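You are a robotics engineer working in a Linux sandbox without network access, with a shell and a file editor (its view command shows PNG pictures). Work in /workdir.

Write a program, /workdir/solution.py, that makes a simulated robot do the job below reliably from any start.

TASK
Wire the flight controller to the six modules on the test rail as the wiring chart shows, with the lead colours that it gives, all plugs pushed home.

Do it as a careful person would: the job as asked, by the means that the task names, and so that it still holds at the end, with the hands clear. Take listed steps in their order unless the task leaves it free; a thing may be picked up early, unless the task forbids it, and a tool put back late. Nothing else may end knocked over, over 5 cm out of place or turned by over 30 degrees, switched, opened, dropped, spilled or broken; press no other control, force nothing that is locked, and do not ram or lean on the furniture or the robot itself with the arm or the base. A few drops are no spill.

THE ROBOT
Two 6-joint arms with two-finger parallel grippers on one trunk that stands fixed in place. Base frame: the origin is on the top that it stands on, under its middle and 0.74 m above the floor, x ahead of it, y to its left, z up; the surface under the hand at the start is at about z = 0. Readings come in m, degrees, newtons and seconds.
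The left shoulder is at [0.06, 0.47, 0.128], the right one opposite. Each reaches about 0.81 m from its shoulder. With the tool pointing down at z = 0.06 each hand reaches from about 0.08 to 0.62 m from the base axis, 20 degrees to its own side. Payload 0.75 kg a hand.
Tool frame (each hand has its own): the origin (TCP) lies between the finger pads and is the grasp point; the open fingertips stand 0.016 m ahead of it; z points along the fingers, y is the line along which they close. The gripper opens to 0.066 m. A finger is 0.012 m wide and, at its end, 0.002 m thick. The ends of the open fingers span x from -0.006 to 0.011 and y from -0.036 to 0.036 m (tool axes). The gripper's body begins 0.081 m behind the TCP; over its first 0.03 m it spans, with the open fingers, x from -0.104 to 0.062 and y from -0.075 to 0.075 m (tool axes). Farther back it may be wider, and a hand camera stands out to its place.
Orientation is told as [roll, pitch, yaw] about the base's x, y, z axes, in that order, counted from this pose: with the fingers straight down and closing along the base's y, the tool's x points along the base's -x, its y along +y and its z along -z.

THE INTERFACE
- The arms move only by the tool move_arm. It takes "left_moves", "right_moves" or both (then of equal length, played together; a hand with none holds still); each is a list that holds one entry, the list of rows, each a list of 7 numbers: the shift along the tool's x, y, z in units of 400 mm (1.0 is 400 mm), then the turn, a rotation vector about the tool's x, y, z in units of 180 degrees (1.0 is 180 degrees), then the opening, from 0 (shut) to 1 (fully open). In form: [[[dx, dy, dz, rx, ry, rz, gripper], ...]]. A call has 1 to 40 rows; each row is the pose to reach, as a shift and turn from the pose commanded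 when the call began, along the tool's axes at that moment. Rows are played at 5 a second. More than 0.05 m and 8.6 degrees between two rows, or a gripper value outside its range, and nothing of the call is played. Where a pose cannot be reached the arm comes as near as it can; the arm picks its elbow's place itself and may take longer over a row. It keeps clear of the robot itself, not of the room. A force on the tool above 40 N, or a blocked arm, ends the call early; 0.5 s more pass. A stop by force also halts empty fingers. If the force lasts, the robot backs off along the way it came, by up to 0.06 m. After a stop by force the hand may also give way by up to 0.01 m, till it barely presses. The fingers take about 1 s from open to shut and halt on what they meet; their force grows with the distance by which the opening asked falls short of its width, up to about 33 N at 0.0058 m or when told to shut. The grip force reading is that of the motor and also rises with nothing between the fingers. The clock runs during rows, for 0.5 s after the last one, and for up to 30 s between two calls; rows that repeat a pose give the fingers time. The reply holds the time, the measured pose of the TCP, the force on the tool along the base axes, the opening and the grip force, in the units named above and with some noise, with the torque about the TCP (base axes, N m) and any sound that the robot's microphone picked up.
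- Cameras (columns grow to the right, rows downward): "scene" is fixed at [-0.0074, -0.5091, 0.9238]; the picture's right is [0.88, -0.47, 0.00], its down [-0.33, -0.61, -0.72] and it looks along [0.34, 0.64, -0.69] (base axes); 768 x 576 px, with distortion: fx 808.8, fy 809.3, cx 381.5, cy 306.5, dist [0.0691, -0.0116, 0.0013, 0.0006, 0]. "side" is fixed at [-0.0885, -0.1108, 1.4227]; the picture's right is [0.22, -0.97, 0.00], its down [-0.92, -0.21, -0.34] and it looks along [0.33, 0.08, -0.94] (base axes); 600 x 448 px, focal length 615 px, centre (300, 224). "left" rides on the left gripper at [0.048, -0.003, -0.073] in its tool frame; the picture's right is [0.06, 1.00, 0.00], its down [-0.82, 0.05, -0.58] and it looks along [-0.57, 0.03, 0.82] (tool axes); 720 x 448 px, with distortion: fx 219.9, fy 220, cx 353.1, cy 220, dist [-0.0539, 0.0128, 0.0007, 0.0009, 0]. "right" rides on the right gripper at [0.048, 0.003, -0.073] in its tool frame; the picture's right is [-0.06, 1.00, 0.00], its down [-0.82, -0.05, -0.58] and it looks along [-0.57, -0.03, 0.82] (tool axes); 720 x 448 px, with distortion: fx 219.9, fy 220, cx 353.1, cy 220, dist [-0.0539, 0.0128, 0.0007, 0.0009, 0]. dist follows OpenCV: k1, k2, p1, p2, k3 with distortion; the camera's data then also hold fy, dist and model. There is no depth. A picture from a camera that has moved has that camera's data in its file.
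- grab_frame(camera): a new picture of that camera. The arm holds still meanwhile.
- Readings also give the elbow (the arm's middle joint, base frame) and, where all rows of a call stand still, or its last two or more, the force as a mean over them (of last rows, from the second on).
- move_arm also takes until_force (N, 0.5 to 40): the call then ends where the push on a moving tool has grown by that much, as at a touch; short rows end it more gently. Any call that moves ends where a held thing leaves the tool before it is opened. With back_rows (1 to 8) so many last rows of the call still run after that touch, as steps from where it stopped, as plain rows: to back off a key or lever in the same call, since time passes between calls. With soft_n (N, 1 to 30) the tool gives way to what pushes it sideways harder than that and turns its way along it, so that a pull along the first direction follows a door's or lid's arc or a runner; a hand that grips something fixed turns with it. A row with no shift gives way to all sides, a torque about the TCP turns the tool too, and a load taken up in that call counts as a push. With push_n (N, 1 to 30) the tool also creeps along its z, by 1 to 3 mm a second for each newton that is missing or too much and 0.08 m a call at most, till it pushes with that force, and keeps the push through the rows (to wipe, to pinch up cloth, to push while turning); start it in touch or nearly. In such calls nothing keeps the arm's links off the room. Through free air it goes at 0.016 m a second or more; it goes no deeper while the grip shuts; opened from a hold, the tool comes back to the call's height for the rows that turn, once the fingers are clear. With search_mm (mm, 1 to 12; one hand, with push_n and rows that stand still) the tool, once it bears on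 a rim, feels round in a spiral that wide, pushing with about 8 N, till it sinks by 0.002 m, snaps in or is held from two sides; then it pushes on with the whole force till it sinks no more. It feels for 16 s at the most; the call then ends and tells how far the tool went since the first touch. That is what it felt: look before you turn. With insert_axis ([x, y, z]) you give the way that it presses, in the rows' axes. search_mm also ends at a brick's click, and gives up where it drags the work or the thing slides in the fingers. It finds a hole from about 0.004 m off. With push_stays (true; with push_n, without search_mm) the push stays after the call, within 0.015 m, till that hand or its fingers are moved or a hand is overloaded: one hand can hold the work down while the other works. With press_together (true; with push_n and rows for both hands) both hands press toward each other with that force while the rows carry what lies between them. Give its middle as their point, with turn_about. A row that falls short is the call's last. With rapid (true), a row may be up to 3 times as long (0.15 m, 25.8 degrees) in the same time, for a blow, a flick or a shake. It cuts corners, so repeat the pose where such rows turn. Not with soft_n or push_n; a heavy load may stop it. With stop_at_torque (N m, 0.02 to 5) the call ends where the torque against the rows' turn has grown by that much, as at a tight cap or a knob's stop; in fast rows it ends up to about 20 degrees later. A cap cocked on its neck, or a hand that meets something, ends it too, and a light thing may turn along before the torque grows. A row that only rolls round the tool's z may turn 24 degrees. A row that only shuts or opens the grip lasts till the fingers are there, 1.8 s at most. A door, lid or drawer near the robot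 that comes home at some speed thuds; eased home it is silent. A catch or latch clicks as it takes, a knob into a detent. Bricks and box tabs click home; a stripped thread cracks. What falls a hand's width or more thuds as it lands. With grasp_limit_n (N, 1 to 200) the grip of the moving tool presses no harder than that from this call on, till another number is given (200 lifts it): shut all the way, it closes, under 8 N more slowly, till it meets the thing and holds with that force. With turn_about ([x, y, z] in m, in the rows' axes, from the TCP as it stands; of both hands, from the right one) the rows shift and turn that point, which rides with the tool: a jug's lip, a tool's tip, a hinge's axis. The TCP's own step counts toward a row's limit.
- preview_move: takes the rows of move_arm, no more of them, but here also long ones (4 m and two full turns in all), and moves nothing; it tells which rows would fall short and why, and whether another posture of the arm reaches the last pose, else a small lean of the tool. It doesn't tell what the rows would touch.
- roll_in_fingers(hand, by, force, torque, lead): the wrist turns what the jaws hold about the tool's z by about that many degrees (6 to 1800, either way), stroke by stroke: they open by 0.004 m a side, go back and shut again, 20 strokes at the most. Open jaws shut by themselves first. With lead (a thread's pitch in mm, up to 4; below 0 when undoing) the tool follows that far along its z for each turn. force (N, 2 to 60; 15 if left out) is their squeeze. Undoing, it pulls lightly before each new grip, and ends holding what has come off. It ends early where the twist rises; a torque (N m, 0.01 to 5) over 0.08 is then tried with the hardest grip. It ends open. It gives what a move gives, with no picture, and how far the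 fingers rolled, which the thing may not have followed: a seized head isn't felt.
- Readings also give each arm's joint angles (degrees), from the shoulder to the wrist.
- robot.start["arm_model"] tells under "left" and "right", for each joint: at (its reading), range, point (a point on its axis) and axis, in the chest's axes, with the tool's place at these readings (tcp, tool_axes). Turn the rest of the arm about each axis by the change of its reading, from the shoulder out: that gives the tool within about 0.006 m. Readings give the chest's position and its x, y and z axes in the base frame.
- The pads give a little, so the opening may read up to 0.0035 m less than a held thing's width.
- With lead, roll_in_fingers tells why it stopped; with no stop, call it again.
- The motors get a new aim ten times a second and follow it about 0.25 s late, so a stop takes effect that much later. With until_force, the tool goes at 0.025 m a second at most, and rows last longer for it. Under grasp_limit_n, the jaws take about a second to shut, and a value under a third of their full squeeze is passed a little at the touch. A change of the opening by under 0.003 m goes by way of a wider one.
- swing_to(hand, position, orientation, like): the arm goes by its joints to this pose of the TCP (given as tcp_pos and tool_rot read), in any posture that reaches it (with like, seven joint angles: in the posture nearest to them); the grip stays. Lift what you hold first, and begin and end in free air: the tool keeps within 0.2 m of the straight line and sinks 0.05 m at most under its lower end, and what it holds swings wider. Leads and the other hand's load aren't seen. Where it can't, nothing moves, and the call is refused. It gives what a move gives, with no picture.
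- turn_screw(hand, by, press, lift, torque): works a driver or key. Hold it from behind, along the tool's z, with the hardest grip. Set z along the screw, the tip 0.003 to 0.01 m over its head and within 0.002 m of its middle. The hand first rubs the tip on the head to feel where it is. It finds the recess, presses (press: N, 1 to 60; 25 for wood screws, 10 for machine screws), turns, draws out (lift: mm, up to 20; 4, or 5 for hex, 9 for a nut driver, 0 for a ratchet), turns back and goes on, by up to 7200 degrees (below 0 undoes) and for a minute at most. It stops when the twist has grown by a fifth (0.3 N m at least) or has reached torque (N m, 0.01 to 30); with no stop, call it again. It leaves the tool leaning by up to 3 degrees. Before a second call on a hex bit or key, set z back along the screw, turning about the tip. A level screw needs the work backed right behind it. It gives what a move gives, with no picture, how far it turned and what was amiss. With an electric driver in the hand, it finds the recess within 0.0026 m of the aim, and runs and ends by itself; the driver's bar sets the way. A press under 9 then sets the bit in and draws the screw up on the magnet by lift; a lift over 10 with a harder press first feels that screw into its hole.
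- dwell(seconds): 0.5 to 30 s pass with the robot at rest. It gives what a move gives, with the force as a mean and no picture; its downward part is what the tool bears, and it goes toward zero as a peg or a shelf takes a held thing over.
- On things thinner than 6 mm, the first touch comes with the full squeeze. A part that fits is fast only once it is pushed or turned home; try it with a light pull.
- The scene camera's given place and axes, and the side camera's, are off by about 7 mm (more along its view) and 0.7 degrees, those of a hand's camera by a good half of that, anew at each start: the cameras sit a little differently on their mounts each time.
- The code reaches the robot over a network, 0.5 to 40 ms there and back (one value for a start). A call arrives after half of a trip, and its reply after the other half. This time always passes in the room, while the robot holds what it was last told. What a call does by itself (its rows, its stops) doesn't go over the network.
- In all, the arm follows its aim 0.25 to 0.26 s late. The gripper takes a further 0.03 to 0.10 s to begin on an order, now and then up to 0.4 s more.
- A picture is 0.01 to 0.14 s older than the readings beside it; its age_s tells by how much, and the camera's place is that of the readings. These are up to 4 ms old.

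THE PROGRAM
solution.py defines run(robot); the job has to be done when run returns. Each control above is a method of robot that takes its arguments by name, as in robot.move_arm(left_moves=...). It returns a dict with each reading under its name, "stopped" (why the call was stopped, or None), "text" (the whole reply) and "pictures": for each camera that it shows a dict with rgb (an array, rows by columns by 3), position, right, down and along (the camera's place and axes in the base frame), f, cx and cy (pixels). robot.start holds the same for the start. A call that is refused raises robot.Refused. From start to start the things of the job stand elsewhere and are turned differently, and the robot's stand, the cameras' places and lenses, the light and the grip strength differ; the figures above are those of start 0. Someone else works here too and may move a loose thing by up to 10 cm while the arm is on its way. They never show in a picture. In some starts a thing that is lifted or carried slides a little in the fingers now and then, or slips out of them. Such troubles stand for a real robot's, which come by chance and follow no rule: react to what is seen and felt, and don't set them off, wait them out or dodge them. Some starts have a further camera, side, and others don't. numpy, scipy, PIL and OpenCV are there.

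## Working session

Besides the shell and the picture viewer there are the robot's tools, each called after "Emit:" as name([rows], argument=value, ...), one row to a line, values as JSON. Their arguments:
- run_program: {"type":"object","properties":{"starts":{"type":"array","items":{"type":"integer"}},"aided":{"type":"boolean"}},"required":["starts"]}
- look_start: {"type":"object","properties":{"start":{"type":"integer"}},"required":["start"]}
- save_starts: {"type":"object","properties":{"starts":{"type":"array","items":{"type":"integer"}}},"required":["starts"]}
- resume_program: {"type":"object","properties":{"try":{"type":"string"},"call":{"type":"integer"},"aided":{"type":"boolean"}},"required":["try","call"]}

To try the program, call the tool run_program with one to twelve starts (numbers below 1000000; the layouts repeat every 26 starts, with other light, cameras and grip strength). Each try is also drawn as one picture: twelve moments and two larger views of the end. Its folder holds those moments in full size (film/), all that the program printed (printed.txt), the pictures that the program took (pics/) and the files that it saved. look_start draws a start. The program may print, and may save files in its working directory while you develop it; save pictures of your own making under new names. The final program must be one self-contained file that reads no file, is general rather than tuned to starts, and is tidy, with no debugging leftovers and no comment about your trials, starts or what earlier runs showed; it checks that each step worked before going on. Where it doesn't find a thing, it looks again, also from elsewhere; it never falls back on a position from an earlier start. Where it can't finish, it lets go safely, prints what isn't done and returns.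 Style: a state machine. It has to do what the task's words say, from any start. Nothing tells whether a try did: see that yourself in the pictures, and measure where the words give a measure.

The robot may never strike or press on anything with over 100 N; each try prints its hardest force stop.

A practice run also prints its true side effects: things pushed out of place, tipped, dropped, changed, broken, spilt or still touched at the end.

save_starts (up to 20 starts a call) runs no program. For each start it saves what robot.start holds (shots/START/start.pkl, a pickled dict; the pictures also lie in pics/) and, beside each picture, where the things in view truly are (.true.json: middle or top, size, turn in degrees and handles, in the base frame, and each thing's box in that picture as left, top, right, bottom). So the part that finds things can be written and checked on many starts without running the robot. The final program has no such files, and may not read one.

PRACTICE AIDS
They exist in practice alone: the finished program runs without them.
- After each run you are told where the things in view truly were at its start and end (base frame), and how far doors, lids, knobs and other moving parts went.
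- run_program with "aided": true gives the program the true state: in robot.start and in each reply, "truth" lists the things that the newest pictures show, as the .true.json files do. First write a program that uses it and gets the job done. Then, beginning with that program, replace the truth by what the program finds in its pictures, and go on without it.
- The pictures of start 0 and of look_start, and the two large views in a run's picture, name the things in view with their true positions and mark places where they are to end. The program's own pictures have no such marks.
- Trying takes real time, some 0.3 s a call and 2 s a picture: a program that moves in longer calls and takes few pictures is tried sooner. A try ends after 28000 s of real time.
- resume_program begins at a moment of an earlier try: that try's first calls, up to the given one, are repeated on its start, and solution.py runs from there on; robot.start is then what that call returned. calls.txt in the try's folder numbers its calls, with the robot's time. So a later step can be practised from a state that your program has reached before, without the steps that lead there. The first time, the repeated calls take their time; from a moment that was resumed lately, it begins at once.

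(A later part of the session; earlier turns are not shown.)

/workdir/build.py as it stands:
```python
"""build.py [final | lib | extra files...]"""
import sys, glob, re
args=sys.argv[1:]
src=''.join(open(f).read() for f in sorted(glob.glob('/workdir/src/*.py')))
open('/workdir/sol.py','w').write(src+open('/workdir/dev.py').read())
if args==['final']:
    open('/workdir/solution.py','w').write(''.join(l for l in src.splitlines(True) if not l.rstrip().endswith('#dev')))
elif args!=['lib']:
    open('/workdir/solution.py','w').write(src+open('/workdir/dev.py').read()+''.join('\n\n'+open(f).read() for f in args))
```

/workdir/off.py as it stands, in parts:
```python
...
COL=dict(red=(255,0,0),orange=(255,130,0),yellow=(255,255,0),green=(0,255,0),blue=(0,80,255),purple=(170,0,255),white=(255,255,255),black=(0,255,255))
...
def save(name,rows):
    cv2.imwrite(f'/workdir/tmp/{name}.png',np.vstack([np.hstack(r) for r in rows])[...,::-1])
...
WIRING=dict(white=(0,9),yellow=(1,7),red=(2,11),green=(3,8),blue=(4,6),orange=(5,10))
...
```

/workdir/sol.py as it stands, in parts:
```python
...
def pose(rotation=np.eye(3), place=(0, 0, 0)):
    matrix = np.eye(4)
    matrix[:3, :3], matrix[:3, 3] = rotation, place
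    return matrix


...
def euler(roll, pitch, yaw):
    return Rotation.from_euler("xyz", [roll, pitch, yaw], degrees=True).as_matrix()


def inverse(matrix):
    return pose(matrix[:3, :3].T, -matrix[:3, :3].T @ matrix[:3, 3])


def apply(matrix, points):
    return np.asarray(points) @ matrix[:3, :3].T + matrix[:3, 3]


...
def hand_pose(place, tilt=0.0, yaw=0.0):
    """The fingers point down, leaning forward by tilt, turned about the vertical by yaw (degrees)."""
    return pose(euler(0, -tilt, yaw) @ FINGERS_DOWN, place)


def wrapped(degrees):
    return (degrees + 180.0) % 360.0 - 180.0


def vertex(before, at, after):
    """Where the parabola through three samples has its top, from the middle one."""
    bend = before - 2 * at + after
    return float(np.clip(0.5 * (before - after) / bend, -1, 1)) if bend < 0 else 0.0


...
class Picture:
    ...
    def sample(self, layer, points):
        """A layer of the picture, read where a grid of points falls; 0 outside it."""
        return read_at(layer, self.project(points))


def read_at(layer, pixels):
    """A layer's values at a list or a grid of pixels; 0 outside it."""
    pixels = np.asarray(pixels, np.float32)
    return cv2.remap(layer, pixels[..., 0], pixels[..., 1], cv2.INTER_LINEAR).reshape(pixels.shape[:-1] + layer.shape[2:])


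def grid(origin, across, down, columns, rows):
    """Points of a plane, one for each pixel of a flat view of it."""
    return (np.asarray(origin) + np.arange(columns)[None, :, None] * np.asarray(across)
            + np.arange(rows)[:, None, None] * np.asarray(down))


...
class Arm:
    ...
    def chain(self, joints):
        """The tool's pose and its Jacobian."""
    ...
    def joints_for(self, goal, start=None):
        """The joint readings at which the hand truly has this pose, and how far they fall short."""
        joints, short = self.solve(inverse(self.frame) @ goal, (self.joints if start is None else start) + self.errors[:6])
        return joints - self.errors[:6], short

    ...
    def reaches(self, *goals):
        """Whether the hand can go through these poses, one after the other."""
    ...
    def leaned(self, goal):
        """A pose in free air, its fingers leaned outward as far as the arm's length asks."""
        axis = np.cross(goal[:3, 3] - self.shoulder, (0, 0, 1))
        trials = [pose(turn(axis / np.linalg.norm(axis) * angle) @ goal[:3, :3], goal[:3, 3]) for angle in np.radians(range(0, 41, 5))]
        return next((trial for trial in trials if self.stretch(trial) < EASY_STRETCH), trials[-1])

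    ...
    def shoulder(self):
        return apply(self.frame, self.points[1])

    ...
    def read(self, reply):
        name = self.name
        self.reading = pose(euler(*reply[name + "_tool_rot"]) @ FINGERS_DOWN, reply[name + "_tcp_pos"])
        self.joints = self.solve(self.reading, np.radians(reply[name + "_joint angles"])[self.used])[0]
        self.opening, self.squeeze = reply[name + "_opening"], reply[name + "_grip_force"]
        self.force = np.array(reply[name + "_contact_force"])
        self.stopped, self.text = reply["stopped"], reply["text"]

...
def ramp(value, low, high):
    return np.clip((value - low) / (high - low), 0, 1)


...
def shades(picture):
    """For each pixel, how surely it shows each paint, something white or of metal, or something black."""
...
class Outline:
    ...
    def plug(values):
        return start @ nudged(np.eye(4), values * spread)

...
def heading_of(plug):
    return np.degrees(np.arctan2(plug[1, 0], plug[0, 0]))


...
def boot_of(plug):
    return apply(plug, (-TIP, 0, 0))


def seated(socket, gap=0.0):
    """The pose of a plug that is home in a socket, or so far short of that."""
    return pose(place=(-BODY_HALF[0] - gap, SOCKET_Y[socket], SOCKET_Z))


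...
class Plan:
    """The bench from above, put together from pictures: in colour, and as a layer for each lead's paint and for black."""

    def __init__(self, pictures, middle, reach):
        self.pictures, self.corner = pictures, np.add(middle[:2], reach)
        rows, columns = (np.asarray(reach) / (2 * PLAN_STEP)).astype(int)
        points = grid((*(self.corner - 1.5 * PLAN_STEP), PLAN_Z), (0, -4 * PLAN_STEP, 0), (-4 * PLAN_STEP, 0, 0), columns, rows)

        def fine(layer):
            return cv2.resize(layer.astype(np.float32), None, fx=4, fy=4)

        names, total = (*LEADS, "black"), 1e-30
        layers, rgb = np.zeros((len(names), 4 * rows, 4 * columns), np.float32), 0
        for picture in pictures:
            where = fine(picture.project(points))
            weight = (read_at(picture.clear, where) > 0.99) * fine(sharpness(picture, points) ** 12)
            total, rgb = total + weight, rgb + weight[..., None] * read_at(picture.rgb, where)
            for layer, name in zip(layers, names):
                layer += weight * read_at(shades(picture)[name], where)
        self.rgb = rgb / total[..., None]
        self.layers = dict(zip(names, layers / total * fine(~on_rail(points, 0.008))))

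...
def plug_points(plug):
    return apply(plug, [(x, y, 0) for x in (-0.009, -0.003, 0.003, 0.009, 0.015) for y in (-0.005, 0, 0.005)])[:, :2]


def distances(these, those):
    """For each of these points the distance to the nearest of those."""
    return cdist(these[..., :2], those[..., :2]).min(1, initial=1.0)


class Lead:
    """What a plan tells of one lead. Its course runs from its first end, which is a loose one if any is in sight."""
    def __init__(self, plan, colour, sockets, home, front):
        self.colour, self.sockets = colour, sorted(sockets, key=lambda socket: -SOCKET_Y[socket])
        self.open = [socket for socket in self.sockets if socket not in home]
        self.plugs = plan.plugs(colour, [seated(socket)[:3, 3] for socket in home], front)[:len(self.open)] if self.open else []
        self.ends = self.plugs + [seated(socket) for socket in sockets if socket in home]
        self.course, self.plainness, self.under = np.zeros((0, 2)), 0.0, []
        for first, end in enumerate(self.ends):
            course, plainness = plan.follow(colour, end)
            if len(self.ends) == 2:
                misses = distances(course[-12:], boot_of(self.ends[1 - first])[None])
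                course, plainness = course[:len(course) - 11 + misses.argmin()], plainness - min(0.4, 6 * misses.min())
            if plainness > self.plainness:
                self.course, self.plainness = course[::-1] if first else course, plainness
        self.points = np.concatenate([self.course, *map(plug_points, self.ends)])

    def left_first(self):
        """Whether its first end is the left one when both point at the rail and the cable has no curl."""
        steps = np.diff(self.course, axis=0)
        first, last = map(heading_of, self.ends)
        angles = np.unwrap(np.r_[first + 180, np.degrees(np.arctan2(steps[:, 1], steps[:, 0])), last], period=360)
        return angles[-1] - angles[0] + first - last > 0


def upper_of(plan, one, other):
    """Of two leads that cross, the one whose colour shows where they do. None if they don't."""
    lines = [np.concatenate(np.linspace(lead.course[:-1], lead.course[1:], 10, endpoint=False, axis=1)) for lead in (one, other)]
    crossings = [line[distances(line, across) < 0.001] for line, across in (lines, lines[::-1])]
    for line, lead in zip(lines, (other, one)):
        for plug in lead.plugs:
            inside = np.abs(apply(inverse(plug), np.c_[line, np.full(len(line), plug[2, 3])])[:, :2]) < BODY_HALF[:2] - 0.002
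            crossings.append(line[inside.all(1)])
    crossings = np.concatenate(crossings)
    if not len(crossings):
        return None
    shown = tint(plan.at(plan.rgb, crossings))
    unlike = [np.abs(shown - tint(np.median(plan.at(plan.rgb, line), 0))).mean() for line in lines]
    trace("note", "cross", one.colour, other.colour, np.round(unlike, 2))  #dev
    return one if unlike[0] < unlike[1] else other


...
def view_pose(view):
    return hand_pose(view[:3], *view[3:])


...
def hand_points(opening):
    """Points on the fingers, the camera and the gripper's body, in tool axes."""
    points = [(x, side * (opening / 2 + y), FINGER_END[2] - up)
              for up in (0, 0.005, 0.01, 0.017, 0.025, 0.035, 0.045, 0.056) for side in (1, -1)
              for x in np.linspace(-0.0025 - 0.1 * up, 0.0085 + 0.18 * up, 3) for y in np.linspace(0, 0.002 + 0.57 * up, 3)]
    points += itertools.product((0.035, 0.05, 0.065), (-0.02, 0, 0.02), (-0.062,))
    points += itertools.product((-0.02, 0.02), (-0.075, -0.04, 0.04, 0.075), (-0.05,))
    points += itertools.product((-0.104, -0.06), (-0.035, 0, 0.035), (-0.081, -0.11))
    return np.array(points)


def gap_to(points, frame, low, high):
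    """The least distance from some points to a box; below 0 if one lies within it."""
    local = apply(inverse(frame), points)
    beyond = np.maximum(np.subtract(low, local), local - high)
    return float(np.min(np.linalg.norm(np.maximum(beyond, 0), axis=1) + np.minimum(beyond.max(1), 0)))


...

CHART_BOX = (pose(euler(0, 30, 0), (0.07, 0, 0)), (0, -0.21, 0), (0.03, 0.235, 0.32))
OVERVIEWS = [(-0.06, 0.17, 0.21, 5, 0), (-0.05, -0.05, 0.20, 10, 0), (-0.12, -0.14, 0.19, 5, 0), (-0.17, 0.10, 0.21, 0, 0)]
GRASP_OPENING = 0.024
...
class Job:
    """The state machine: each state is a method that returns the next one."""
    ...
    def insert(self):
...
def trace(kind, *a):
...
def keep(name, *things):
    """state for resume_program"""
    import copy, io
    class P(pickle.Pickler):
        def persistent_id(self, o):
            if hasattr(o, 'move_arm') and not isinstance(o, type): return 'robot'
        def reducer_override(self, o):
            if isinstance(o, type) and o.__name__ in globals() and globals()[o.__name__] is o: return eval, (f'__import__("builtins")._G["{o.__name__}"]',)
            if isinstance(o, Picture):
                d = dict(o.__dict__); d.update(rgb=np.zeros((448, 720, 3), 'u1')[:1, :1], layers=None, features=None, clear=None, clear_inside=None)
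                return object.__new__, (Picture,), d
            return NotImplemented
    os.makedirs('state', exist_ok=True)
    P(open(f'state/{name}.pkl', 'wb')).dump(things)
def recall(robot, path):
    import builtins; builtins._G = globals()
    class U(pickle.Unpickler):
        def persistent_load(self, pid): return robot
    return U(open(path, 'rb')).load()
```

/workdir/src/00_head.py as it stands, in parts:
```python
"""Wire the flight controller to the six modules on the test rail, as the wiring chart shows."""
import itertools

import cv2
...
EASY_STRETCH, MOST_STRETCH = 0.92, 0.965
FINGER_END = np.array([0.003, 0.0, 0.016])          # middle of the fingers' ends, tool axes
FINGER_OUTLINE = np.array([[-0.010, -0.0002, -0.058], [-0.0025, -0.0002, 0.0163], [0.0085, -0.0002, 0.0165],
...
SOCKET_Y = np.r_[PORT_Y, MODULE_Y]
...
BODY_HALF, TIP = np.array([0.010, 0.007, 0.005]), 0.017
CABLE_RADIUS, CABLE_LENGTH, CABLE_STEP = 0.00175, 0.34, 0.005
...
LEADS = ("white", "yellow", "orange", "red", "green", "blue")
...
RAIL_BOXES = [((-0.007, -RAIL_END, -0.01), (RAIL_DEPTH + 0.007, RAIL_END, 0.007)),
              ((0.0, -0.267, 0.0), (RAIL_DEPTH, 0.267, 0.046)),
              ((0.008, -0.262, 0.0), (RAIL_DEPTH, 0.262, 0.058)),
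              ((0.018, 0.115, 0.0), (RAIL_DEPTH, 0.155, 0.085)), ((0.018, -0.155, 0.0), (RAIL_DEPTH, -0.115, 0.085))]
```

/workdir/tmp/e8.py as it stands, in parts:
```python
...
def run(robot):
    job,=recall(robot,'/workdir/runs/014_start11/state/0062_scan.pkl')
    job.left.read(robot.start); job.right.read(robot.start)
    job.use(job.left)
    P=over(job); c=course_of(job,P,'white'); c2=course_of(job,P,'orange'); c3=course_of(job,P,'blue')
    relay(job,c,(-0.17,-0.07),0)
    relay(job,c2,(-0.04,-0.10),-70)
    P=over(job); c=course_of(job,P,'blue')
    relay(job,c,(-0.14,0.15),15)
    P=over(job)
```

View /workdir/tmp/a.png

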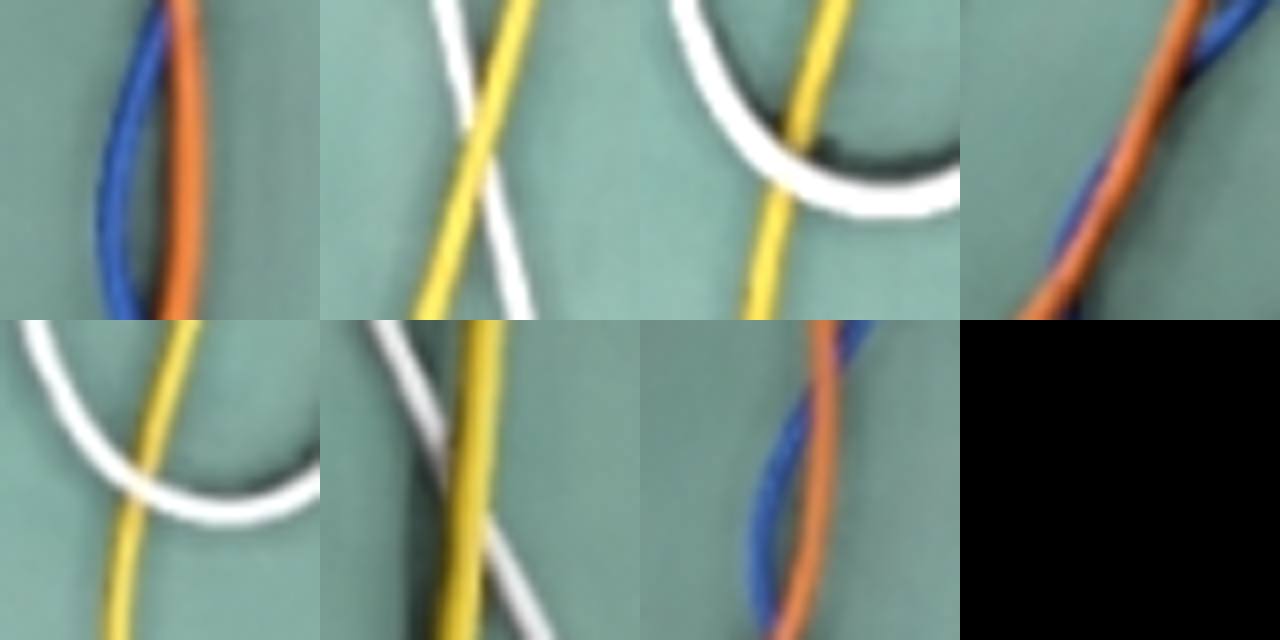

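```bash
cd /workdir && python3 - <<'E'
s=open('src/62_cables.py').read()
s=s[:s.index('def upper_of')].rstrip()+'\n'
s=s.replace('''in colour, and as a layer for each lead's paint and for black."""''','''a layer for each lead's colour and one for black."""''')
s=s.replace('''        layers, rgb = np.zeros((len(names), 4 * rows, 4 * columns), np.float32), 0
''','''        layers = np.zeros((len(names), 4 * rows, 4 * columns), np.float32)
''')
s=s.replace('''            total, rgb = total + weight, rgb + weight[..., None] * read_at(picture.rgb, where)
''','''            total = total + weight
''')
s=s.replace('''        self.rgb = rgb / total[..., None]
''','')
s=s.replace("self.course, self.plainness, self.under = np.zeros((0, 2)), 0.0, []","self.course, self.plainness = np.zeros((0, 2)), 0.0")
s=s.replace('''        self.points = np.concatenate([self.course, *map(plug_points, self.ends)])
''','''        self.points = np.concatenate([self.course, *map(plug_points, self.ends)])
        self.showing = plan.at(plan.layers[colour], self.course) if len(self.course) else []
''')
s=s.replace('''    def left_first(self):
        """Whether its first end is the left one when both point at the rail and the cable has no curl."""
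        steps = np.diff(self.course, axis=0)
        first, last = map(heading_of, self.ends)
        angles = np.unwrap(np.r_[first + 180, np.degrees(np.arctan2(steps[:, 1], steps[:, 0])), last], period=360)
        return angles[-1] - angles[0] + first - last > 0
''','''    def winding(self):
        """Half turns of its cable once both plugs point at the rail: 1 or -1 without a curl, 1 if its first end is the left."""
        first, last = map(heading_of, self.ends)
        angles = np.unwrap(np.r_[first + 180, bearing(np.diff(self.course, axis=0)), last], period=360)
        return round((angles[-1] - angles[0] + first - last) / 180)

    def loop(self):
        """Points around the room that it takes once it is wired."""
        left, right = SOCKET_Y[self.sockets]
        half, y = CABLE_LENGTH / 2 - 0.005, np.linspace(right - 0.012, left + 0.012, 9)
        depth = np.sqrt(max(half ** 2 - (left - right) ** 2 / 4, 0) * np.maximum(1 - ((y - y.mean()) / (half + 0.01)) ** 2, 0))
        return np.c_[np.r_[0, boot_of(seated(0))[0] - depth, 0], np.r_[y[0], y, y[-1]]]
''')
open('src/62_cables.py','w').write(s)
s=open('src/10_geometry.py').read()
s=s.replace('''def vertex(''','''def bearing(vectors):
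    """The direction of vectors on the bench, in degrees."""
    return np.degrees(np.arctan2(vectors[..., 1], vectors[..., 0]))


def towards(degrees):
    return np.stack([np.cos(np.radians(degrees)), np.sin(np.radians(degrees))], -1)


def vertex(''')
open('src/10_geometry.py','w').write(s)
s=open('src/60_plugs.py').read()
s=s.replace("    return np.degrees(np.arctan2(plug[1, 0], plug[0, 0]))","    return bearing(plug[:2, 0])")
open('src/60_plugs.py','w').write(s)
E
cat > src/75_grasps.py <<'E'


# --------------------------------------------------------------------------- where a hand fits

CHART_BOX = (pose(euler(0, 30, 0), (0.07, 0, 0)), (0, -0.21, 0), (0.03, 0.235, 0.32))


def hand_points(opening):
    """Points on the fingers, the camera and the gripper's body, in tool axes."""
    points = [(x, side * (opening / 2 + y), FINGER_END[2] - up)
              for up in (0, 0.005, 0.01, 0.017, 0.025, 0.035, 0.045, 0.056) for side in (1, -1)
              for x in np.linspace(-0.0025 - 0.1 * up, 0.0085 + 0.18 * up, 3) for y in np.linspace(0, 0.002 + 0.57 * up, 3)]
    points += itertools.product((0.035, 0.05, 0.065), (-0.02, 0, 0.02), (-0.062,))
    points += itertools.product((-0.02, 0.02), (-0.075, -0.04, 0.04, 0.075), (-0.05,))
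    points += itertools.product((-0.104, -0.06), (-0.035, 0, 0.035), (-0.081, -0.11))
    return np.array(points)


def gap_to(points, frame, low, high):
    """The least distance from some points to a box; below 0 if one lies within it."""
    local = apply(inverse(frame), points)
    beyond = np.maximum(np.subtract(low, local), local - high)
    return float(np.min(np.linalg.norm(np.maximum(beyond, 0), axis=1) + np.minimum(beyond.max(1), 0)))


def has_room(arm, hand, opening, plugs=()):
    """Whether the hand, there and on its way down, stays off the rail, the chart, the robot and these plugs."""
    points = apply(hand, hand_points(opening))
    points = np.concatenate([points + [0, 0, up] for up in (0, 0.008, 0.016, 0.024)])
    gaps = [gap_to(points, np.eye(4), *box) for box in RAIL_BOXES] + [gap_to(points, *CHART_BOX)]
    gaps += [gap_to(points, plug, (-TIP, -0.007, -0.005), (0.012, 0.007, 0.005)) for plug in plugs]
    gaps += [distances(points, place[None]).min() - radius for place, radius in posts(arm)]
    return min(gaps) > 0


def posts(arm):
    """The robot's trunk and the foot of its arm, as places on the bench with their radii."""
    return (arm.frame[:2, 3], TRUNK_RADIUS), (arm.shoulder[:2], FOOT_RADIUS)


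def fingers_at(place, tilt, yaw):
    """The hand's pose with the middle of its fingers' ends at a place."""
    return hand_pose(place, tilt, yaw) @ pose(place=-FINGER_END)


def grasp_on(plug, tilt, floor=0.0013):
    """The hand's pose with its fingers on both sides of a plug's body, their ends at least so far over the bench."""
    place = apply(plug, (-0.002, 0, 0))
    place[2] = max(place[2] - 0.002, floor + 0.0052 * np.sin(np.radians(abs(tilt))))
    return fingers_at(place, tilt, heading_of(plug))


def cable_beside(picture, plug):
    """Whether a cable lies where the fingers would close on a plug."""
    sides = np.concatenate([grid((-0.0085, side * 0.0095, 0), (0.001, 0, 0), (0, side * 0.001, 0), 14, 7) for side in (1, -1)])
    points = apply(pose(euler(0, 0, heading_of(plug)), (*plug[:2, 3], CABLE_RADIUS)), sides)
    paint = np.max([picture.sample(shades(picture)[colour] * picture.clear, points) for colour in LEADS], 0)
    trace("note", "beside", (paint > 0.5).sum())  #dev
    return (paint > 0.5).sum() > 3


def cable_over(picture, colour, plug):
    """Whether a cable of another colour lies on a plug."""
    top = apply(plug, grid((-0.015, -0.005, BODY_HALF[2]), (0.001, 0, 0), (0, 0.001, 0), 24, 11))
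    top = top[np.abs(apply(inverse(plug), top)[..., 1]) < np.interp(apply(inverse(plug), top)[..., 0], (-0.010, -0.009), (0.0012, 0.006))]
    paint = np.max([picture.sample(shades(picture)[other], top) for other in LEADS if other != colour], 0)
    trace("note", "over", (paint > 0.6).mean().round(2))  #dev
    return (paint > 0.6).mean() > 0.08
E
cat > src/77_planner.py <<'E'


# --------------------------------------------------------------------------- what to do next

# A plug is taken to a socket, or with direct false to a better place; a cable is lifted by a pinch and laid down anew.
Take = namedtuple("Take", "lead arm plug socket tilt direct")
Pinch = namedtuple("Pinch", "cost place tilt yaw heading hang tips")
Hoist = namedtuple("Hoist", "lead arm path")


def map_cells(points):
    return np.clip(np.round((MAP_CORNER - points[..., :2]) / MAP_STEP), 0, np.subtract(MAP_SHAPE, 1)).astype(np.int32)


def gaps_from(points, filled=False):
    """A map of the bench that tells the distance from some points, or from their hull (below 0 within it)."""
    free, cells = np.ones(MAP_SHAPE, np.uint8), map_cells(points)
    if filled:
        cv2.fillConvexPoly(free, cv2.convexHull(cells[:, ::-1].copy()), 0)
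    free[tuple(cells.T)] = 0
    return MAP_STEP * (cv2.distanceTransform(free, cv2.DIST_L2, 5) - filled * cv2.distanceTransform(1 - free, cv2.DIST_L2, 5))


def least_gap(gaps, points):
    return gaps[tuple(map_cells(points).T)].min()


class Places:
    """The ways to lay something on the bench, each with its tip at a point and turned to a heading."""

    def __init__(self, outline, headings):
        x, y, self.heading = (axis.ravel() for axis in np.meshgrid(np.arange(-0.30, -0.03, 0.0125), np.arange(-0.30, 0.31, 0.0125), headings))
        self.tip, self.ahead, self.left = np.c_[x, y], towards(self.heading), towards(self.heading + 90)
        self.points = self.tip[:, None] + outline[:, :1] * self.ahead[:, None] + outline[:, 1:] * self.left[:, None]
        self.cells = map_cells(self.points) @ np.array([MAP_SHAPE[1], 1], np.int32)

    def at(self, back, left=0.0):
        return self.tip - back * self.ahead + left * self.left

    def crowding(self, gaps, margin):
        """0 where it keeps that margin, 1 where it touches, more where it overlaps."""
        near = ramp(gaps, margin, 0.002).astype(np.float32).ravel()[self.cells]
        return near.max(1) + 2 * near.mean(1)


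LEAD_PLACES = Places(np.array([(x, y) for x in np.linspace(0, -0.165, 12) for y in (-0.036, 0, 0.036)]
                              + [(-0.18, -0.022), (-0.19, 0), (-0.18, 0.022)]), range(-60, 61, 15))
PLUG_PLACES = Places(np.array([(x, y) for x in (-0.005, -0.017, -0.029) for y in (-0.012, 0, 0.012)] + [(-0.04, 0)]), range(-105, 106, 15))


def apart(points, place):
    return np.linalg.norm(points - place[:2], axis=-1)


class Planner:
    """Picks the next step. A lead is wired only once the room that it sweeps is free of the other loose ones."""

    def __init__(self, arms, leads, hoists, awkward):
        self.arms, self.hoists, self.awkward = arms, hoists, awkward
        self.leads = [lead for lead in leads if len(lead.course)]
        self.loose = [lead for lead in self.leads if len(lead.open) == 2]
        self.wired = [lead for lead in self.leads if len(lead.open) < 2]
        self.gaps = {lead: gaps_from(lead.points) for lead in self.leads}
        self.crowding = {lead: LEAD_PLACES.crowding(self.gaps[lead], 0.02 if lead in self.loose else 0.04) for lead in self.leads}
        self.loops = {lead: LEAD_PLACES.crowding(gaps_from(lead.loop(), True), 0.025) for lead in self.leads if lead.open}
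        self.pinches = {}

    # -- single plugs

    def other_plugs(self, plug=None):
        return [end for lead in self.leads for end in lead.ends if end is not plug]

    def serves(self, arm, socket):
        return arm.stretch(grasp_on(seated(socket), TILTS[-1])) < MOST_STRETCH

    def take(self, lead, plug, socket, tilts=TILTS):
        """The best way to take a plug: straight to its socket if an arm can. None if no hand gets at it."""
        ways = []
        for arm, tilt in itertools.product(self.arms, tilts):
            hand = grasp_on(plug, tilt)
            stretch = arm.stretch(seated(socket) @ inverse(plug) @ hand)
            direct = stretch < MOST_STRETCH
            cost = (abs(tilt - 20) / 40 + 0.3 * (arm is not self.arms[0]) + 10 * max(arm.stretch(hand) - EASY_STRETCH, 0)
                    + (30 * max(stretch - EASY_STRETCH, 0) if direct else 5))
            ways.append((cost, hand, Take(lead, arm, plug, socket, tilt, direct)))
        for _, hand, take in sorted(ways, key=lambda way: way[0]):
            if (abs(heading_of(plug)) < 160 and take.arm.reaches(hand)
                    and has_room(take.arm, hand, PLUG_OPENING, self.other_plugs(plug))):
                return take
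        return None

    def takes(self, lead):
        """How to take each of a lead's loose plugs, in the best order. None if the lead has to be laid down anew."""
        if len(lead.plugs) < len(lead.open) or lead.colour in self.awkward:
            return None
        plugs = lead.plugs[::-1] if len(lead.open) == 2 and lead.winding() < 0 else lead.plugs
        takes = [self.take(lead, plug, socket) for plug, socket in zip(plugs, lead.open)]
        if None in takes:
            return None
        if len(takes) == 2:
            outward = [side * (SOCKET_Y[take.socket] - take.plug[1, 3]) for side, take in zip((1, -1), takes)]
            costs = [abs(way) + 10 * max(-0.02 - way, 0) + 0.3 * (not take.direct) for way, take in zip(outward, takes)]
            takes = takes[::-1] if costs[1] < costs[0] else takes
        return takes

    def plug_costs(self, lead, socket, arm):
        """What speaks against each place for a plug of this lead, to be laid there by this arm."""
        places = PLUG_PLACES
        cost = sum(places.crowding(self.gaps[other], 0.018) for other in self.leads if other is not lead)
        cost = 2 * cost + places.crowding(gaps_from(lead.points[len(lead.course) // 3:len(lead.course) * 2 // 3]), 0.01) * 0.3
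        cost += 2 * apart(places.tip, seated(socket)[:, 3]) + np.abs(places.heading) / 150
        if len(lead.ends) == 2:
            slack = places.at(2 * TIP) - boot_of(lead.ends[1])[:2]
            needed = np.linalg.norm(slack, axis=1) + 0.0004 * np.abs(wrapped(bearing(slack) - places.heading)) + 0.045
            cost += 10 * ramp(needed, CABLE_LENGTH - 0.02, CABLE_LENGTH) * (len(lead.open) == 1)
        reach = np.min([apart(places.at(TIP + 0.06), other.shoulder) for other in self.arms if self.serves(other, socket)], 0)
        return (cost + 5 * ramp(reach, 0.53, 0.57) + 10 * ramp(apart(places.at(TIP + 0.06), arm.shoulder), 0.54, 0.58)
                + 10 * self.near_robot(places.at(TIP)))

    def plug_place(self, take):
        """The poses in which to lay down a plug that can't go straight to its socket, the best first."""
        lead = copy.copy(take.lead)
        if len(lead.ends) == 2 and take.plug is lead.ends[1]:
            lead.ends = lead.ends[::-1]
        self.gaps[lead], self.leads = self.gaps[take.lead], [lead if other is take.lead else other for other in self.leads]
        order = np.argsort(self.plug_costs(lead, take.socket, take.arm))[:40]
        return [pose(euler(0, 0, PLUG_PLACES.heading[k]), (*PLUG_PLACES.at(TIP)[k], BODY_HALF[2])) for k in order]

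    # -- whole leads

    def near_robot(self, hands):
        return sum(ramp(apart(hands, place), radius + 0.125, radius + 0.1) for arm in self.arms for place, radius in posts(arm))

    def pinch(self, lead, arm):
        """Where this arm can pinch a cable, clear of the others: a loose lead at its middle, else near its loose end."""
        if (lead, arm) not in self.pinches:
            self.pinches[lead, arm] = self.find_pinch(lead, arm)
        return self.pinches[lead, arm]

    def find_pinch(self, lead, arm):
        whole = len(lead.open) == 2
        course, showing = (lead.course, lead.showing) if lead.plugs else (lead.course[::-1], lead.showing[::-1])
        steps = np.arange(len(course))
        around = np.concatenate([other.points for other in self.leads if other is not lead] + [plug_points(end) for end in lead.ends])
        gaps = np.minimum(distances(course, around), (cdist(course, course) + (np.abs(steps[:, None] - steps) < 7)).min(1))
        costs = np.abs(steps - (len(course) // 2 if whole else 6)) / 8 + 4 * ramp(gaps, 0.018, 0.007) + 2 * ramp(showing, 0.25, 0.05)
        for k in [k for k in np.argsort(costs) if 2 < k < len(course) - (3 if whole else 30) and gaps[k] > 0.005][:16]:
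            heading = bearing(course[k - 2] - course[k + 2])
            tips = (course[0] + course[-1]) / 2 if whole else course[0]
            hang = CABLE_STEP * (max(k, len(course) - 1 - k) if whole else k) + 2 * TIP - 0.012 * whole
            yaw = wrapped(2 * heading) / 2
            for tilt, yaw in itertools.product((0, 14, -14, 25, -25), (yaw, yaw - np.copysign(180, yaw))):
                hand = fingers_at((*course[k], PINCH_Z), tilt, yaw)
                if abs(yaw) < 125 and arm.reaches(hand) and has_room(arm, hand, CABLE_OPENING, self.other_plugs()):
                    if whole:
                        heading += 90 * np.sign(wrapped(bearing(tips - course[k]) - heading))
                    cost = costs[k] / 4 + abs(tilt) / 100 + 0.2 * (arm is not self.arms[0])
                    return Pinch(cost, course[k], tilt, yaw, wrapped(heading), hang, tips)
        return None

    def hoist(self, lead, arm, places, costs):
        """The cheapest place to which this arm can lift a lead: (cost, its number, the step), or None."""
        pinch = self.pinch(lead, arm)
        if not pinch:
            return None
        hang = min(pinch.hang, 0.19)
        costs = (costs + pinch.cost + 20 * self.near_robot(places.at(hang))
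                 + 20 * ramp(apart(places.at(0.1 * hang), arm.shoulder), 0.585, 0.60))
        for k in np.argsort(costs)[:8]:
            path = hoist_path(arm, pinch, places.at(hang)[k], places.heading[k], len(lead.open) == 2)
            if arm.reaches(*itertools.chain(*path)):
                return costs[k], k, Hoist(lead, arm, path)
        return None

    def unreadiness(self, lead):
        """For each place of a lead, the steps that it would still need before it could be wired from there."""
        places, (left, right) = LEAD_PLACES, SOCKET_Y[lead.sockets]
        steps = np.maximum(ramp(places.tip[:, 1], left, left + 0.03), ramp(places.tip[:, 1], right, right - 0.03))
        for socket, side in zip(lead.sockets, (0.03, -0.03)):
            reach = np.min([apart(places.at(TIP + 0.06, side), arm.shoulder) for arm in self.arms if self.serves(arm, socket)], 0)
            steps = np.maximum(steps, 0.8 * ramp(reach, 0.53, 0.57))
        return steps + np.abs(places.heading) / 200 + apart(places.tip, np.array([0, (left + right) / 2]))

    def best_hoist(self, lead, costs):
        costs = costs + 4 * sum(self.crowding[other] for other in self.wired)
        found = [self.hoist(lead, arm, LEAD_PLACES, costs) for arm in self.arms]
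        return min(filter(None, found), key=lambda way: way[0], default=None)

    def lies_ready(self, lead):
        left, right = SOCKET_Y[lead.sockets]
        return (right - 0.04 < np.mean([plug[1, 3] for plug in lead.plugs]) < left + 0.04 and abs(lead.winding()) == 1
                and all(abs(heading_of(plug)) < 80 and plug[0, 3] < 0 for plug in lead.plugs)
                and all(least_gap(self.gaps[other], lead.points) > 0.004 for other in self.wired))

    def clear_room(self, lead, points, margin):
        """The cost of lifting the other loose leads out of the room that this one sweeps from these points, and the first step."""
        room = gaps_from(np.concatenate([lead.loop(), points]), True)
        in_room, crowding = LEAD_PLACES.crowding(room, 0.025), {other: self.crowding[other] for other in self.loose}
        blocking = [other for other in self.loose if other is not lead and self.hoists[other.colour] < MOST_HOISTS
                    and least_gap(room, other.points) < margin]
        total, steps = 0.0, []
        while blocking:
            ways = [self.best_hoist(other, 4 * in_room + 3 * sum(crowding[each] for each in crowding if each is not other)
                                    + 0.7 * self.unreadiness(other) + 0.15 * sum(self.loops[each] for each in self.loops if each is not other))
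                    for other in blocking]
            if not any(ways):
                return total + 6 * len(blocking), steps
            cost, k, step = min(filter(None, ways), key=lambda way: way[0])
            total, crowding[step.lead] = total + 1 + cost, LEAD_PLACES.crowding(gaps_from(LEAD_PLACES.points[k]), 0.02)
            steps.append(step), blocking.remove(step.lead)
        return total, steps

    def options(self, lead):
        """Ways to get a loose lead wired, as (cost, first step): from where it lies, or from a place before its sockets."""
        options, tired = [], self.hoists[lead.colour] >= MOST_HOISTS
        if len(lead.plugs) == 2 and (self.lies_ready(lead) or tired):
            cost, steps = self.clear_room(lead, lead.points, 0.004)
            takes = self.takes(lead)
            if takes:
                options.append((cost + sum(not take.direct for take in takes), (steps + takes)[0]))
        if not (options and options[0][0] < 1.5) and not (options and tired):
            way = self.best_hoist(lead, 3 * self.unreadiness(lead) + sum(self.crowding[other] for other in self.loose if other is not lead))
            if way:
                cost, steps = self.clear_room(lead, LEAD_PLACES.points[way[1]], 0.004)
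                under = [step for step in steps if least_gap(self.gaps[step.lead], LEAD_PLACES.points[way[1]]) < 0.012]
                options.append((1 + 0.3 * way[0] + cost, steps[0] if under else way[2]))
        return options

    def second_end(self, lead):
        """The next step for a lead with one plug home."""
        takes = self.takes(lead)
        if takes:
            return takes[0]
        ways = [self.hoist(lead, arm, PLUG_PLACES, self.plug_costs(lead, lead.open[0], arm)) for arm in self.arms]
        return min(filter(None, ways), key=lambda way: way[0], default=[None])[-1]

    def next_step(self, colours, current):
        """The next step for one of the leads of these colours, the current one if possible: (its colour, the step), or None."""
        for lead in self.wired:
            step = lead.open and lead.colour in colours and self.second_end(lead)
            if step:
                return lead.colour, step
        leads = [lead for lead in self.loose if lead.colour in colours]
        for group in ([lead for lead in leads if lead.colour == current], leads):
            options = [(cost - 15 * lead.loop()[:, 0].min(), lead.colour, step) for lead in group for cost, step in self.options(lead)]
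            trace("note", "options", *[f"{colour} {cost:.1f} {type(step).__name__} {step.lead.colour};" for cost, colour, step in options])  #dev
            if options:
                return min(options, key=lambda option: option[0])[1:]
        return None


def hoist_path(arm, pinch, place, heading, whole):
    """The hand's poses to pinch a cable, to peel it off the bench, to carry it, and to lay it down with the pinch at a place."""
    swing, hang = heading - pinch.heading, pinch.hang
    if whole and abs(swing) > 120:
        swing -= np.copysign(180, swing)
    ahead, top = towards(heading) * hang, hang + 0.03

    def hand(point, height, share):
        return arm.leaned(fingers_at((*point, height), 0, pinch.yaw + share * swing))

    peel = pinch.tips - pinch.place
    over = pinch.place + 0.75 * peel
    over[0] = min(over[0], -0.04)
    over += (arm.shoulder[:2] - over) * max(1 - 0.585 / apart(over, arm.shoulder), 0)
    return ([fingers_at((*pinch.place, PINCH_Z), pinch.tilt, pinch.yaw)],
            [hand(pinch.place + along * (over - pinch.place), up * top, 0) for along, up in ((0.2, 0.27), (0.63, 0.6), (1, 1))],
            [hand((over + place + 0.9 * ahead) / 2, top, 0.5), hand(place + 0.9 * ahead, top, 1)],
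            [hand(place + along * ahead, up * hang + 0.005, 1) for along, up in ((0.85, 0.9), (0.53, 0.68), (0.18, 0.32), (0, 0))])
E
python3 - <<'E'
s=open('/workdir/src/00_head.py').read()
s=s.replace("import itertools\n","import copy\nimport itertools\nfrom collections import namedtuple\n")
s=s.replace("FINGER_END =","TRUNK_RADIUS, FOOT_RADIUS = 0.045, 0.075\nFINGER_END =")
s+='''
# Handling.
TILTS = (0, 10, 20, 30)
PLUG_OPENING, CABLE_OPENING, PINCH_Z = 0.024, 0.016, -0.0002
MOST_HOISTS = 4
MAP_CORNER, MAP_STEP, MAP_SHAPE = np.array([0.14, 0.48]), 0.004, (170, 240)
'''
open('/workdir/src/00_head.py','w').write(s)
s=open('/workdir/src/80_job.py').read()
s=s.replace('CHART_BOX = (pose(euler(0, 30, 0), (0.07, 0, 0)), (0, -0.21, 0), (0.03, 0.235, 0.32))\n','')
open('/workdir/src/80_job.py','w').write(s)
E
python3 build.py lib
cat > tmp/t_plan.py <<'E'
import sys; sys.path.insert(0,'/workdir')
from off import *
import sol
job,=recall(None,'runs/014_start11/state/0062_scan.pkl'); arms=(job.left,job.right)
for a,v in zip(arms,[(-0.15,0.11,0.17,-20,0),(-0.18,-0.55,0.22,0,0)]): a.joints=a.joints_for(view_pose(v),np.radians([0,10,90,0,90,0]))[0]
def mk(colour,course,plugs,home):
    L=Lead.__new__(Lead); L.colour=colour; L.sockets=sorted(WIRING[colour],key=lambda s:-SOCKET_Y[s]); L.open=[s for s in L.sockets if s not in home]
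    L.plugs=plugs; L.ends=plugs+[seated(s) for s in L.sockets if s in home]; L.course=course; L.points=np.concatenate([course,*map(plug_points,L.ends)]); L.showing=np.ones(len(course)); return L
def U(colour,tip,h,w):
    r=w/2; leg=(0.34-np.pi*r)/2; s=np.arange(69)*0.005
    a=np.clip((s-leg)/r,0,np.pi); x=-0.034-np.minimum(np.minimum(s,0.34-s),leg)-r*np.sin(a); y=r*np.cos(a)
    T=pose(euler(0,0,h),(*tip,0.005))
    return mk(colour,apply(T,np.c_[x,y,0*x])[:,:2],[T@pose(place=(-TIP,k*r,0)) for k in (1,-1)],{})
def wired(colour):
    L=U(colour,(0,0),0,0.04); l,r=SOCKET_Y[L.sockets]; d=L.loop()[:,0].min()+0.027; t=np.linspace(0,1,69)
    return mk(colour,np.c_[-0.027+0.92*d*np.sin(t*np.pi)**0.8,l+(r-l)*t],[],set(L.sockets))
def pic(leads,t):
    im=np.zeros((170,230,3),'u1')+50; px=lambda p: np.round((np.array([0.03,0.345])-p[...,:2])[...,::-1]/0.003).astype('i4')
    cv2.line(im,(20,10),(210,10),(150,150,150))
    for pl,r in posts(arms[0]): cv2.circle(im,px(pl).tolist(),int(r/0.003),(0,0,0),-1)
    for L in leads:
        cv2.polylines(im,[px(L.course)],False,COL[L.colour],1)
        for e in L.ends: cv2.line(im,px(apply(e,(-TIP,0,0))).tolist(),px(apply(e,(0.012,0,0))).tolist(),COL[L.colour],3)
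    cv2.putText(im,t,(30,165),0,0.4,(255,255,255),1); return im
sol.trace=lambda *a:None
rows=[]
for seed in range(int(sys.argv[1]),int(sys.argv[2])):
    rng=np.random.default_rng(seed)
    leads={c:U(c,(rng.uniform(-0.13,-0.015),y+rng.uniform(-0.035,0.035)),rng.uniform(-26,26),0.044) for c,y in dict(green=.24,orange=.13,blue=.04,red=-.05,white=-.14,yellow=-.23).items()}
    hoists=dict.fromkeys(LEADS,0); cur=None; ims=[]; log=[]; t=time.time(); tm=0
    while any(L.open for L in leads.values()) and len(log)<22:
        t=time.time(); P=Planner(arms,list(leads.values()),hoists,set()); r=P.next_step(LEADS,cur); tm=max(tm,time.time()-t)
        if r is None: log.append('NONE'); ims.append(pic(leads.values(),'none')); break
        cur,step=r; c=step.lead.colour
        if isinstance(step,Hoist):
            ims.append(pic(leads.values(),f'{cur}: lift {c} {step.arm.name[0]}')); hoists[c]+=1; log.append(c[0]+step.arm.name[0].upper()*(step.arm is arms[1]))
            end=apply(step.path[3][-1],FINGER_END)[:2]; h=bearing(apply(step.path[3][0],FINGER_END)[:2]-end)
            leads[c]=U(c,end+0.19*towards(h)+rng.normal(0,0.006,2),h+rng.normal(0,4),rng.uniform(0.04,0.07))
        else:
            tk=P.takes(step.lead); log.append('['+c.upper()[0]+''.join('*' for x in tk if not x.direct)+']'); leads[c]=wired(c)
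    print(seed,sum(hoists.values()),' '.join(log),round(tm,1)); rows.append((ims+[ims[0]*0]*12)[:8])
save('a',rows[:7])
E
python3 tmp/t_plan.py 0 7
```

```text
Traceback (most recent call last):
  File "/workdir/tmp/t_plan.py", line 32, in <module>
    t=time.time(); P=Planner(arms,list(leads.values()),hoists,set()); r=P.next_step(LEADS,cur); tm=max(tm,time.time()-t)
                                                                        ~~~~~~~~~~~^^^^^^^^^^^
  File "/workdir/sol.py", line 1382, in next_step
    options = [(cost - 15 * lead.loop()[:, 0].min(), lead.colour, step) for lead in group for cost, step in self.options(lead)]
                                                                                                            ~~~~~~~~~~~~^^^^^^
  File "/workdir/sol.py", line 1359, in options
    way = self.best_hoist(lead, 3 * self.unreadiness(lead) + sum(self.crowding[other] for other in self.loose if other is not lead))
                                    ~~~~~~~~~~~~~~~~^^^^^^
  File "/workdir/sol.py", line 1317, in unreadiness
    reach = np.min([apart(places.at(TIP + 0.06, side), arm.shoulder) for arm in self.arms if self.serves(arm, socket)], 0)
                                                                                             ~~~~~~~~~~~^^^^^^^^^^^^^
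  File "/workdir/sol.py", line 1211, in serves
    return arm.stretch(grasp_on(seated(socket), TILTS[-1])) < MOST_STRETCH
           ~~~~~~~~~~~^^^^^^^^^^^^^^^^^^^^^^^^^^^^^^^^^^^^^
  File "/workdir/sol.py", line 269, in stretch
    return np.linalg.norm(apply(goal, self.wrist) - self.shoulder) / self.length
                                      ^^^^^^^^^^
AttributeError: 'Arm' object has no attribute 'wrist'
```

View /workdir/tmp/a.png

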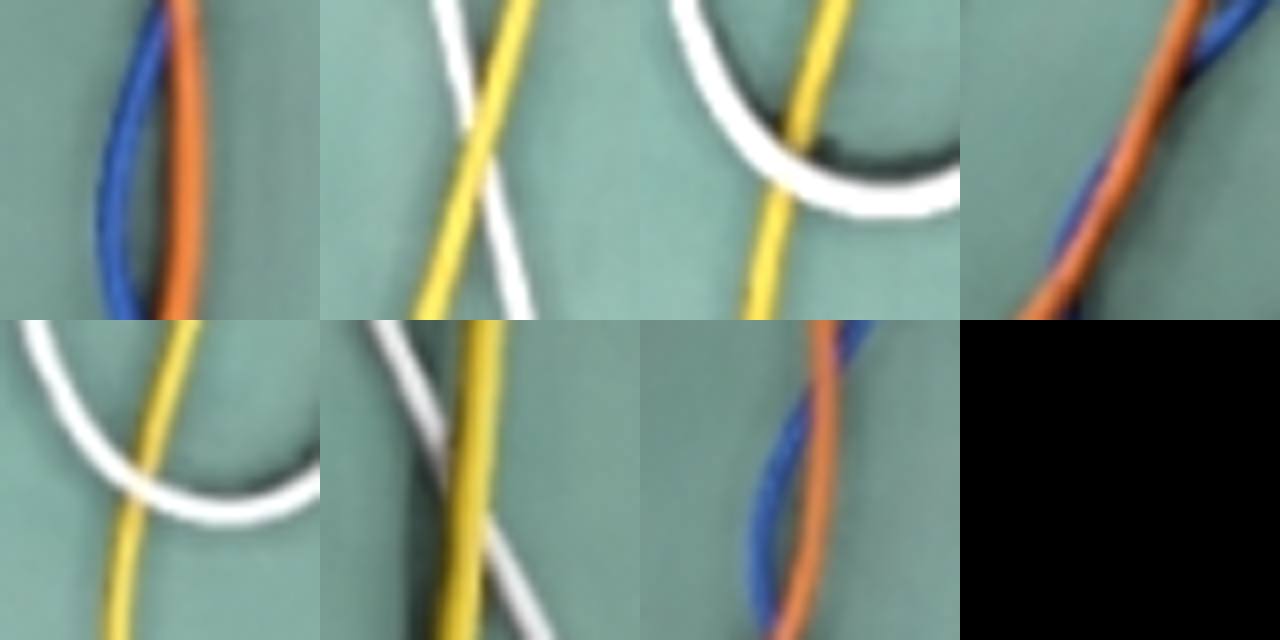

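```bash
cd /workdir && cat >> dev.py <<'E'
def revive(robot, path):
    """a fresh Job with what a kept one knew"""
    old = recall(robot, path)[0]; job = Job(robot)
    for new, was in ((job.left, old.left), (job.right, old.right)):
        for k in ('errors', 'frame', 'lead', 'way', 'white', 'mat', 'room', 'aim', 'grip', 'joints', 'reading'): setattr(new, k, getattr(was, k))
        if 'move_arm' in dir(robot): new.read(robot.start)
    job.arm = job.left if old.arm is old.left else job.right
    for k in ('wiring', 'home', 'hoists', 'failures', 'current', 'awkward'):
        if hasattr(old, k) and hasattr(job, k): setattr(job, k, getattr(old, k))
    return job
E
python3 build.py lib; sed -i "s/^job,=recall(None,\(.*\)); arms/job=revive(fake(11),\1); arms/" tmp/t_plan.py; python3 tmp/t_plan.py 0 7
```

```text
0 6 o w y [O] b [R*] y [W] g [B] [Y] [G] 10.9
1 6 b r [W] o [O] y [R] [Y] b [B] g [G] 17.4
2 4 o g r [B] [W] [G] y [R] [Y] [O] 11.4
3 4 r o [B] [W] [O] y [R] g [Y] [G] 16.2
4 4 o g rR [B] [G] y [W] [Y] [O] [R] 12.3
5 6 y o [Y] g [B] w r [O] [G] w [W] NONE 16.7
6 6 b o g [B] [G] y [Y] r w [R] [W] [O] 12.3
```

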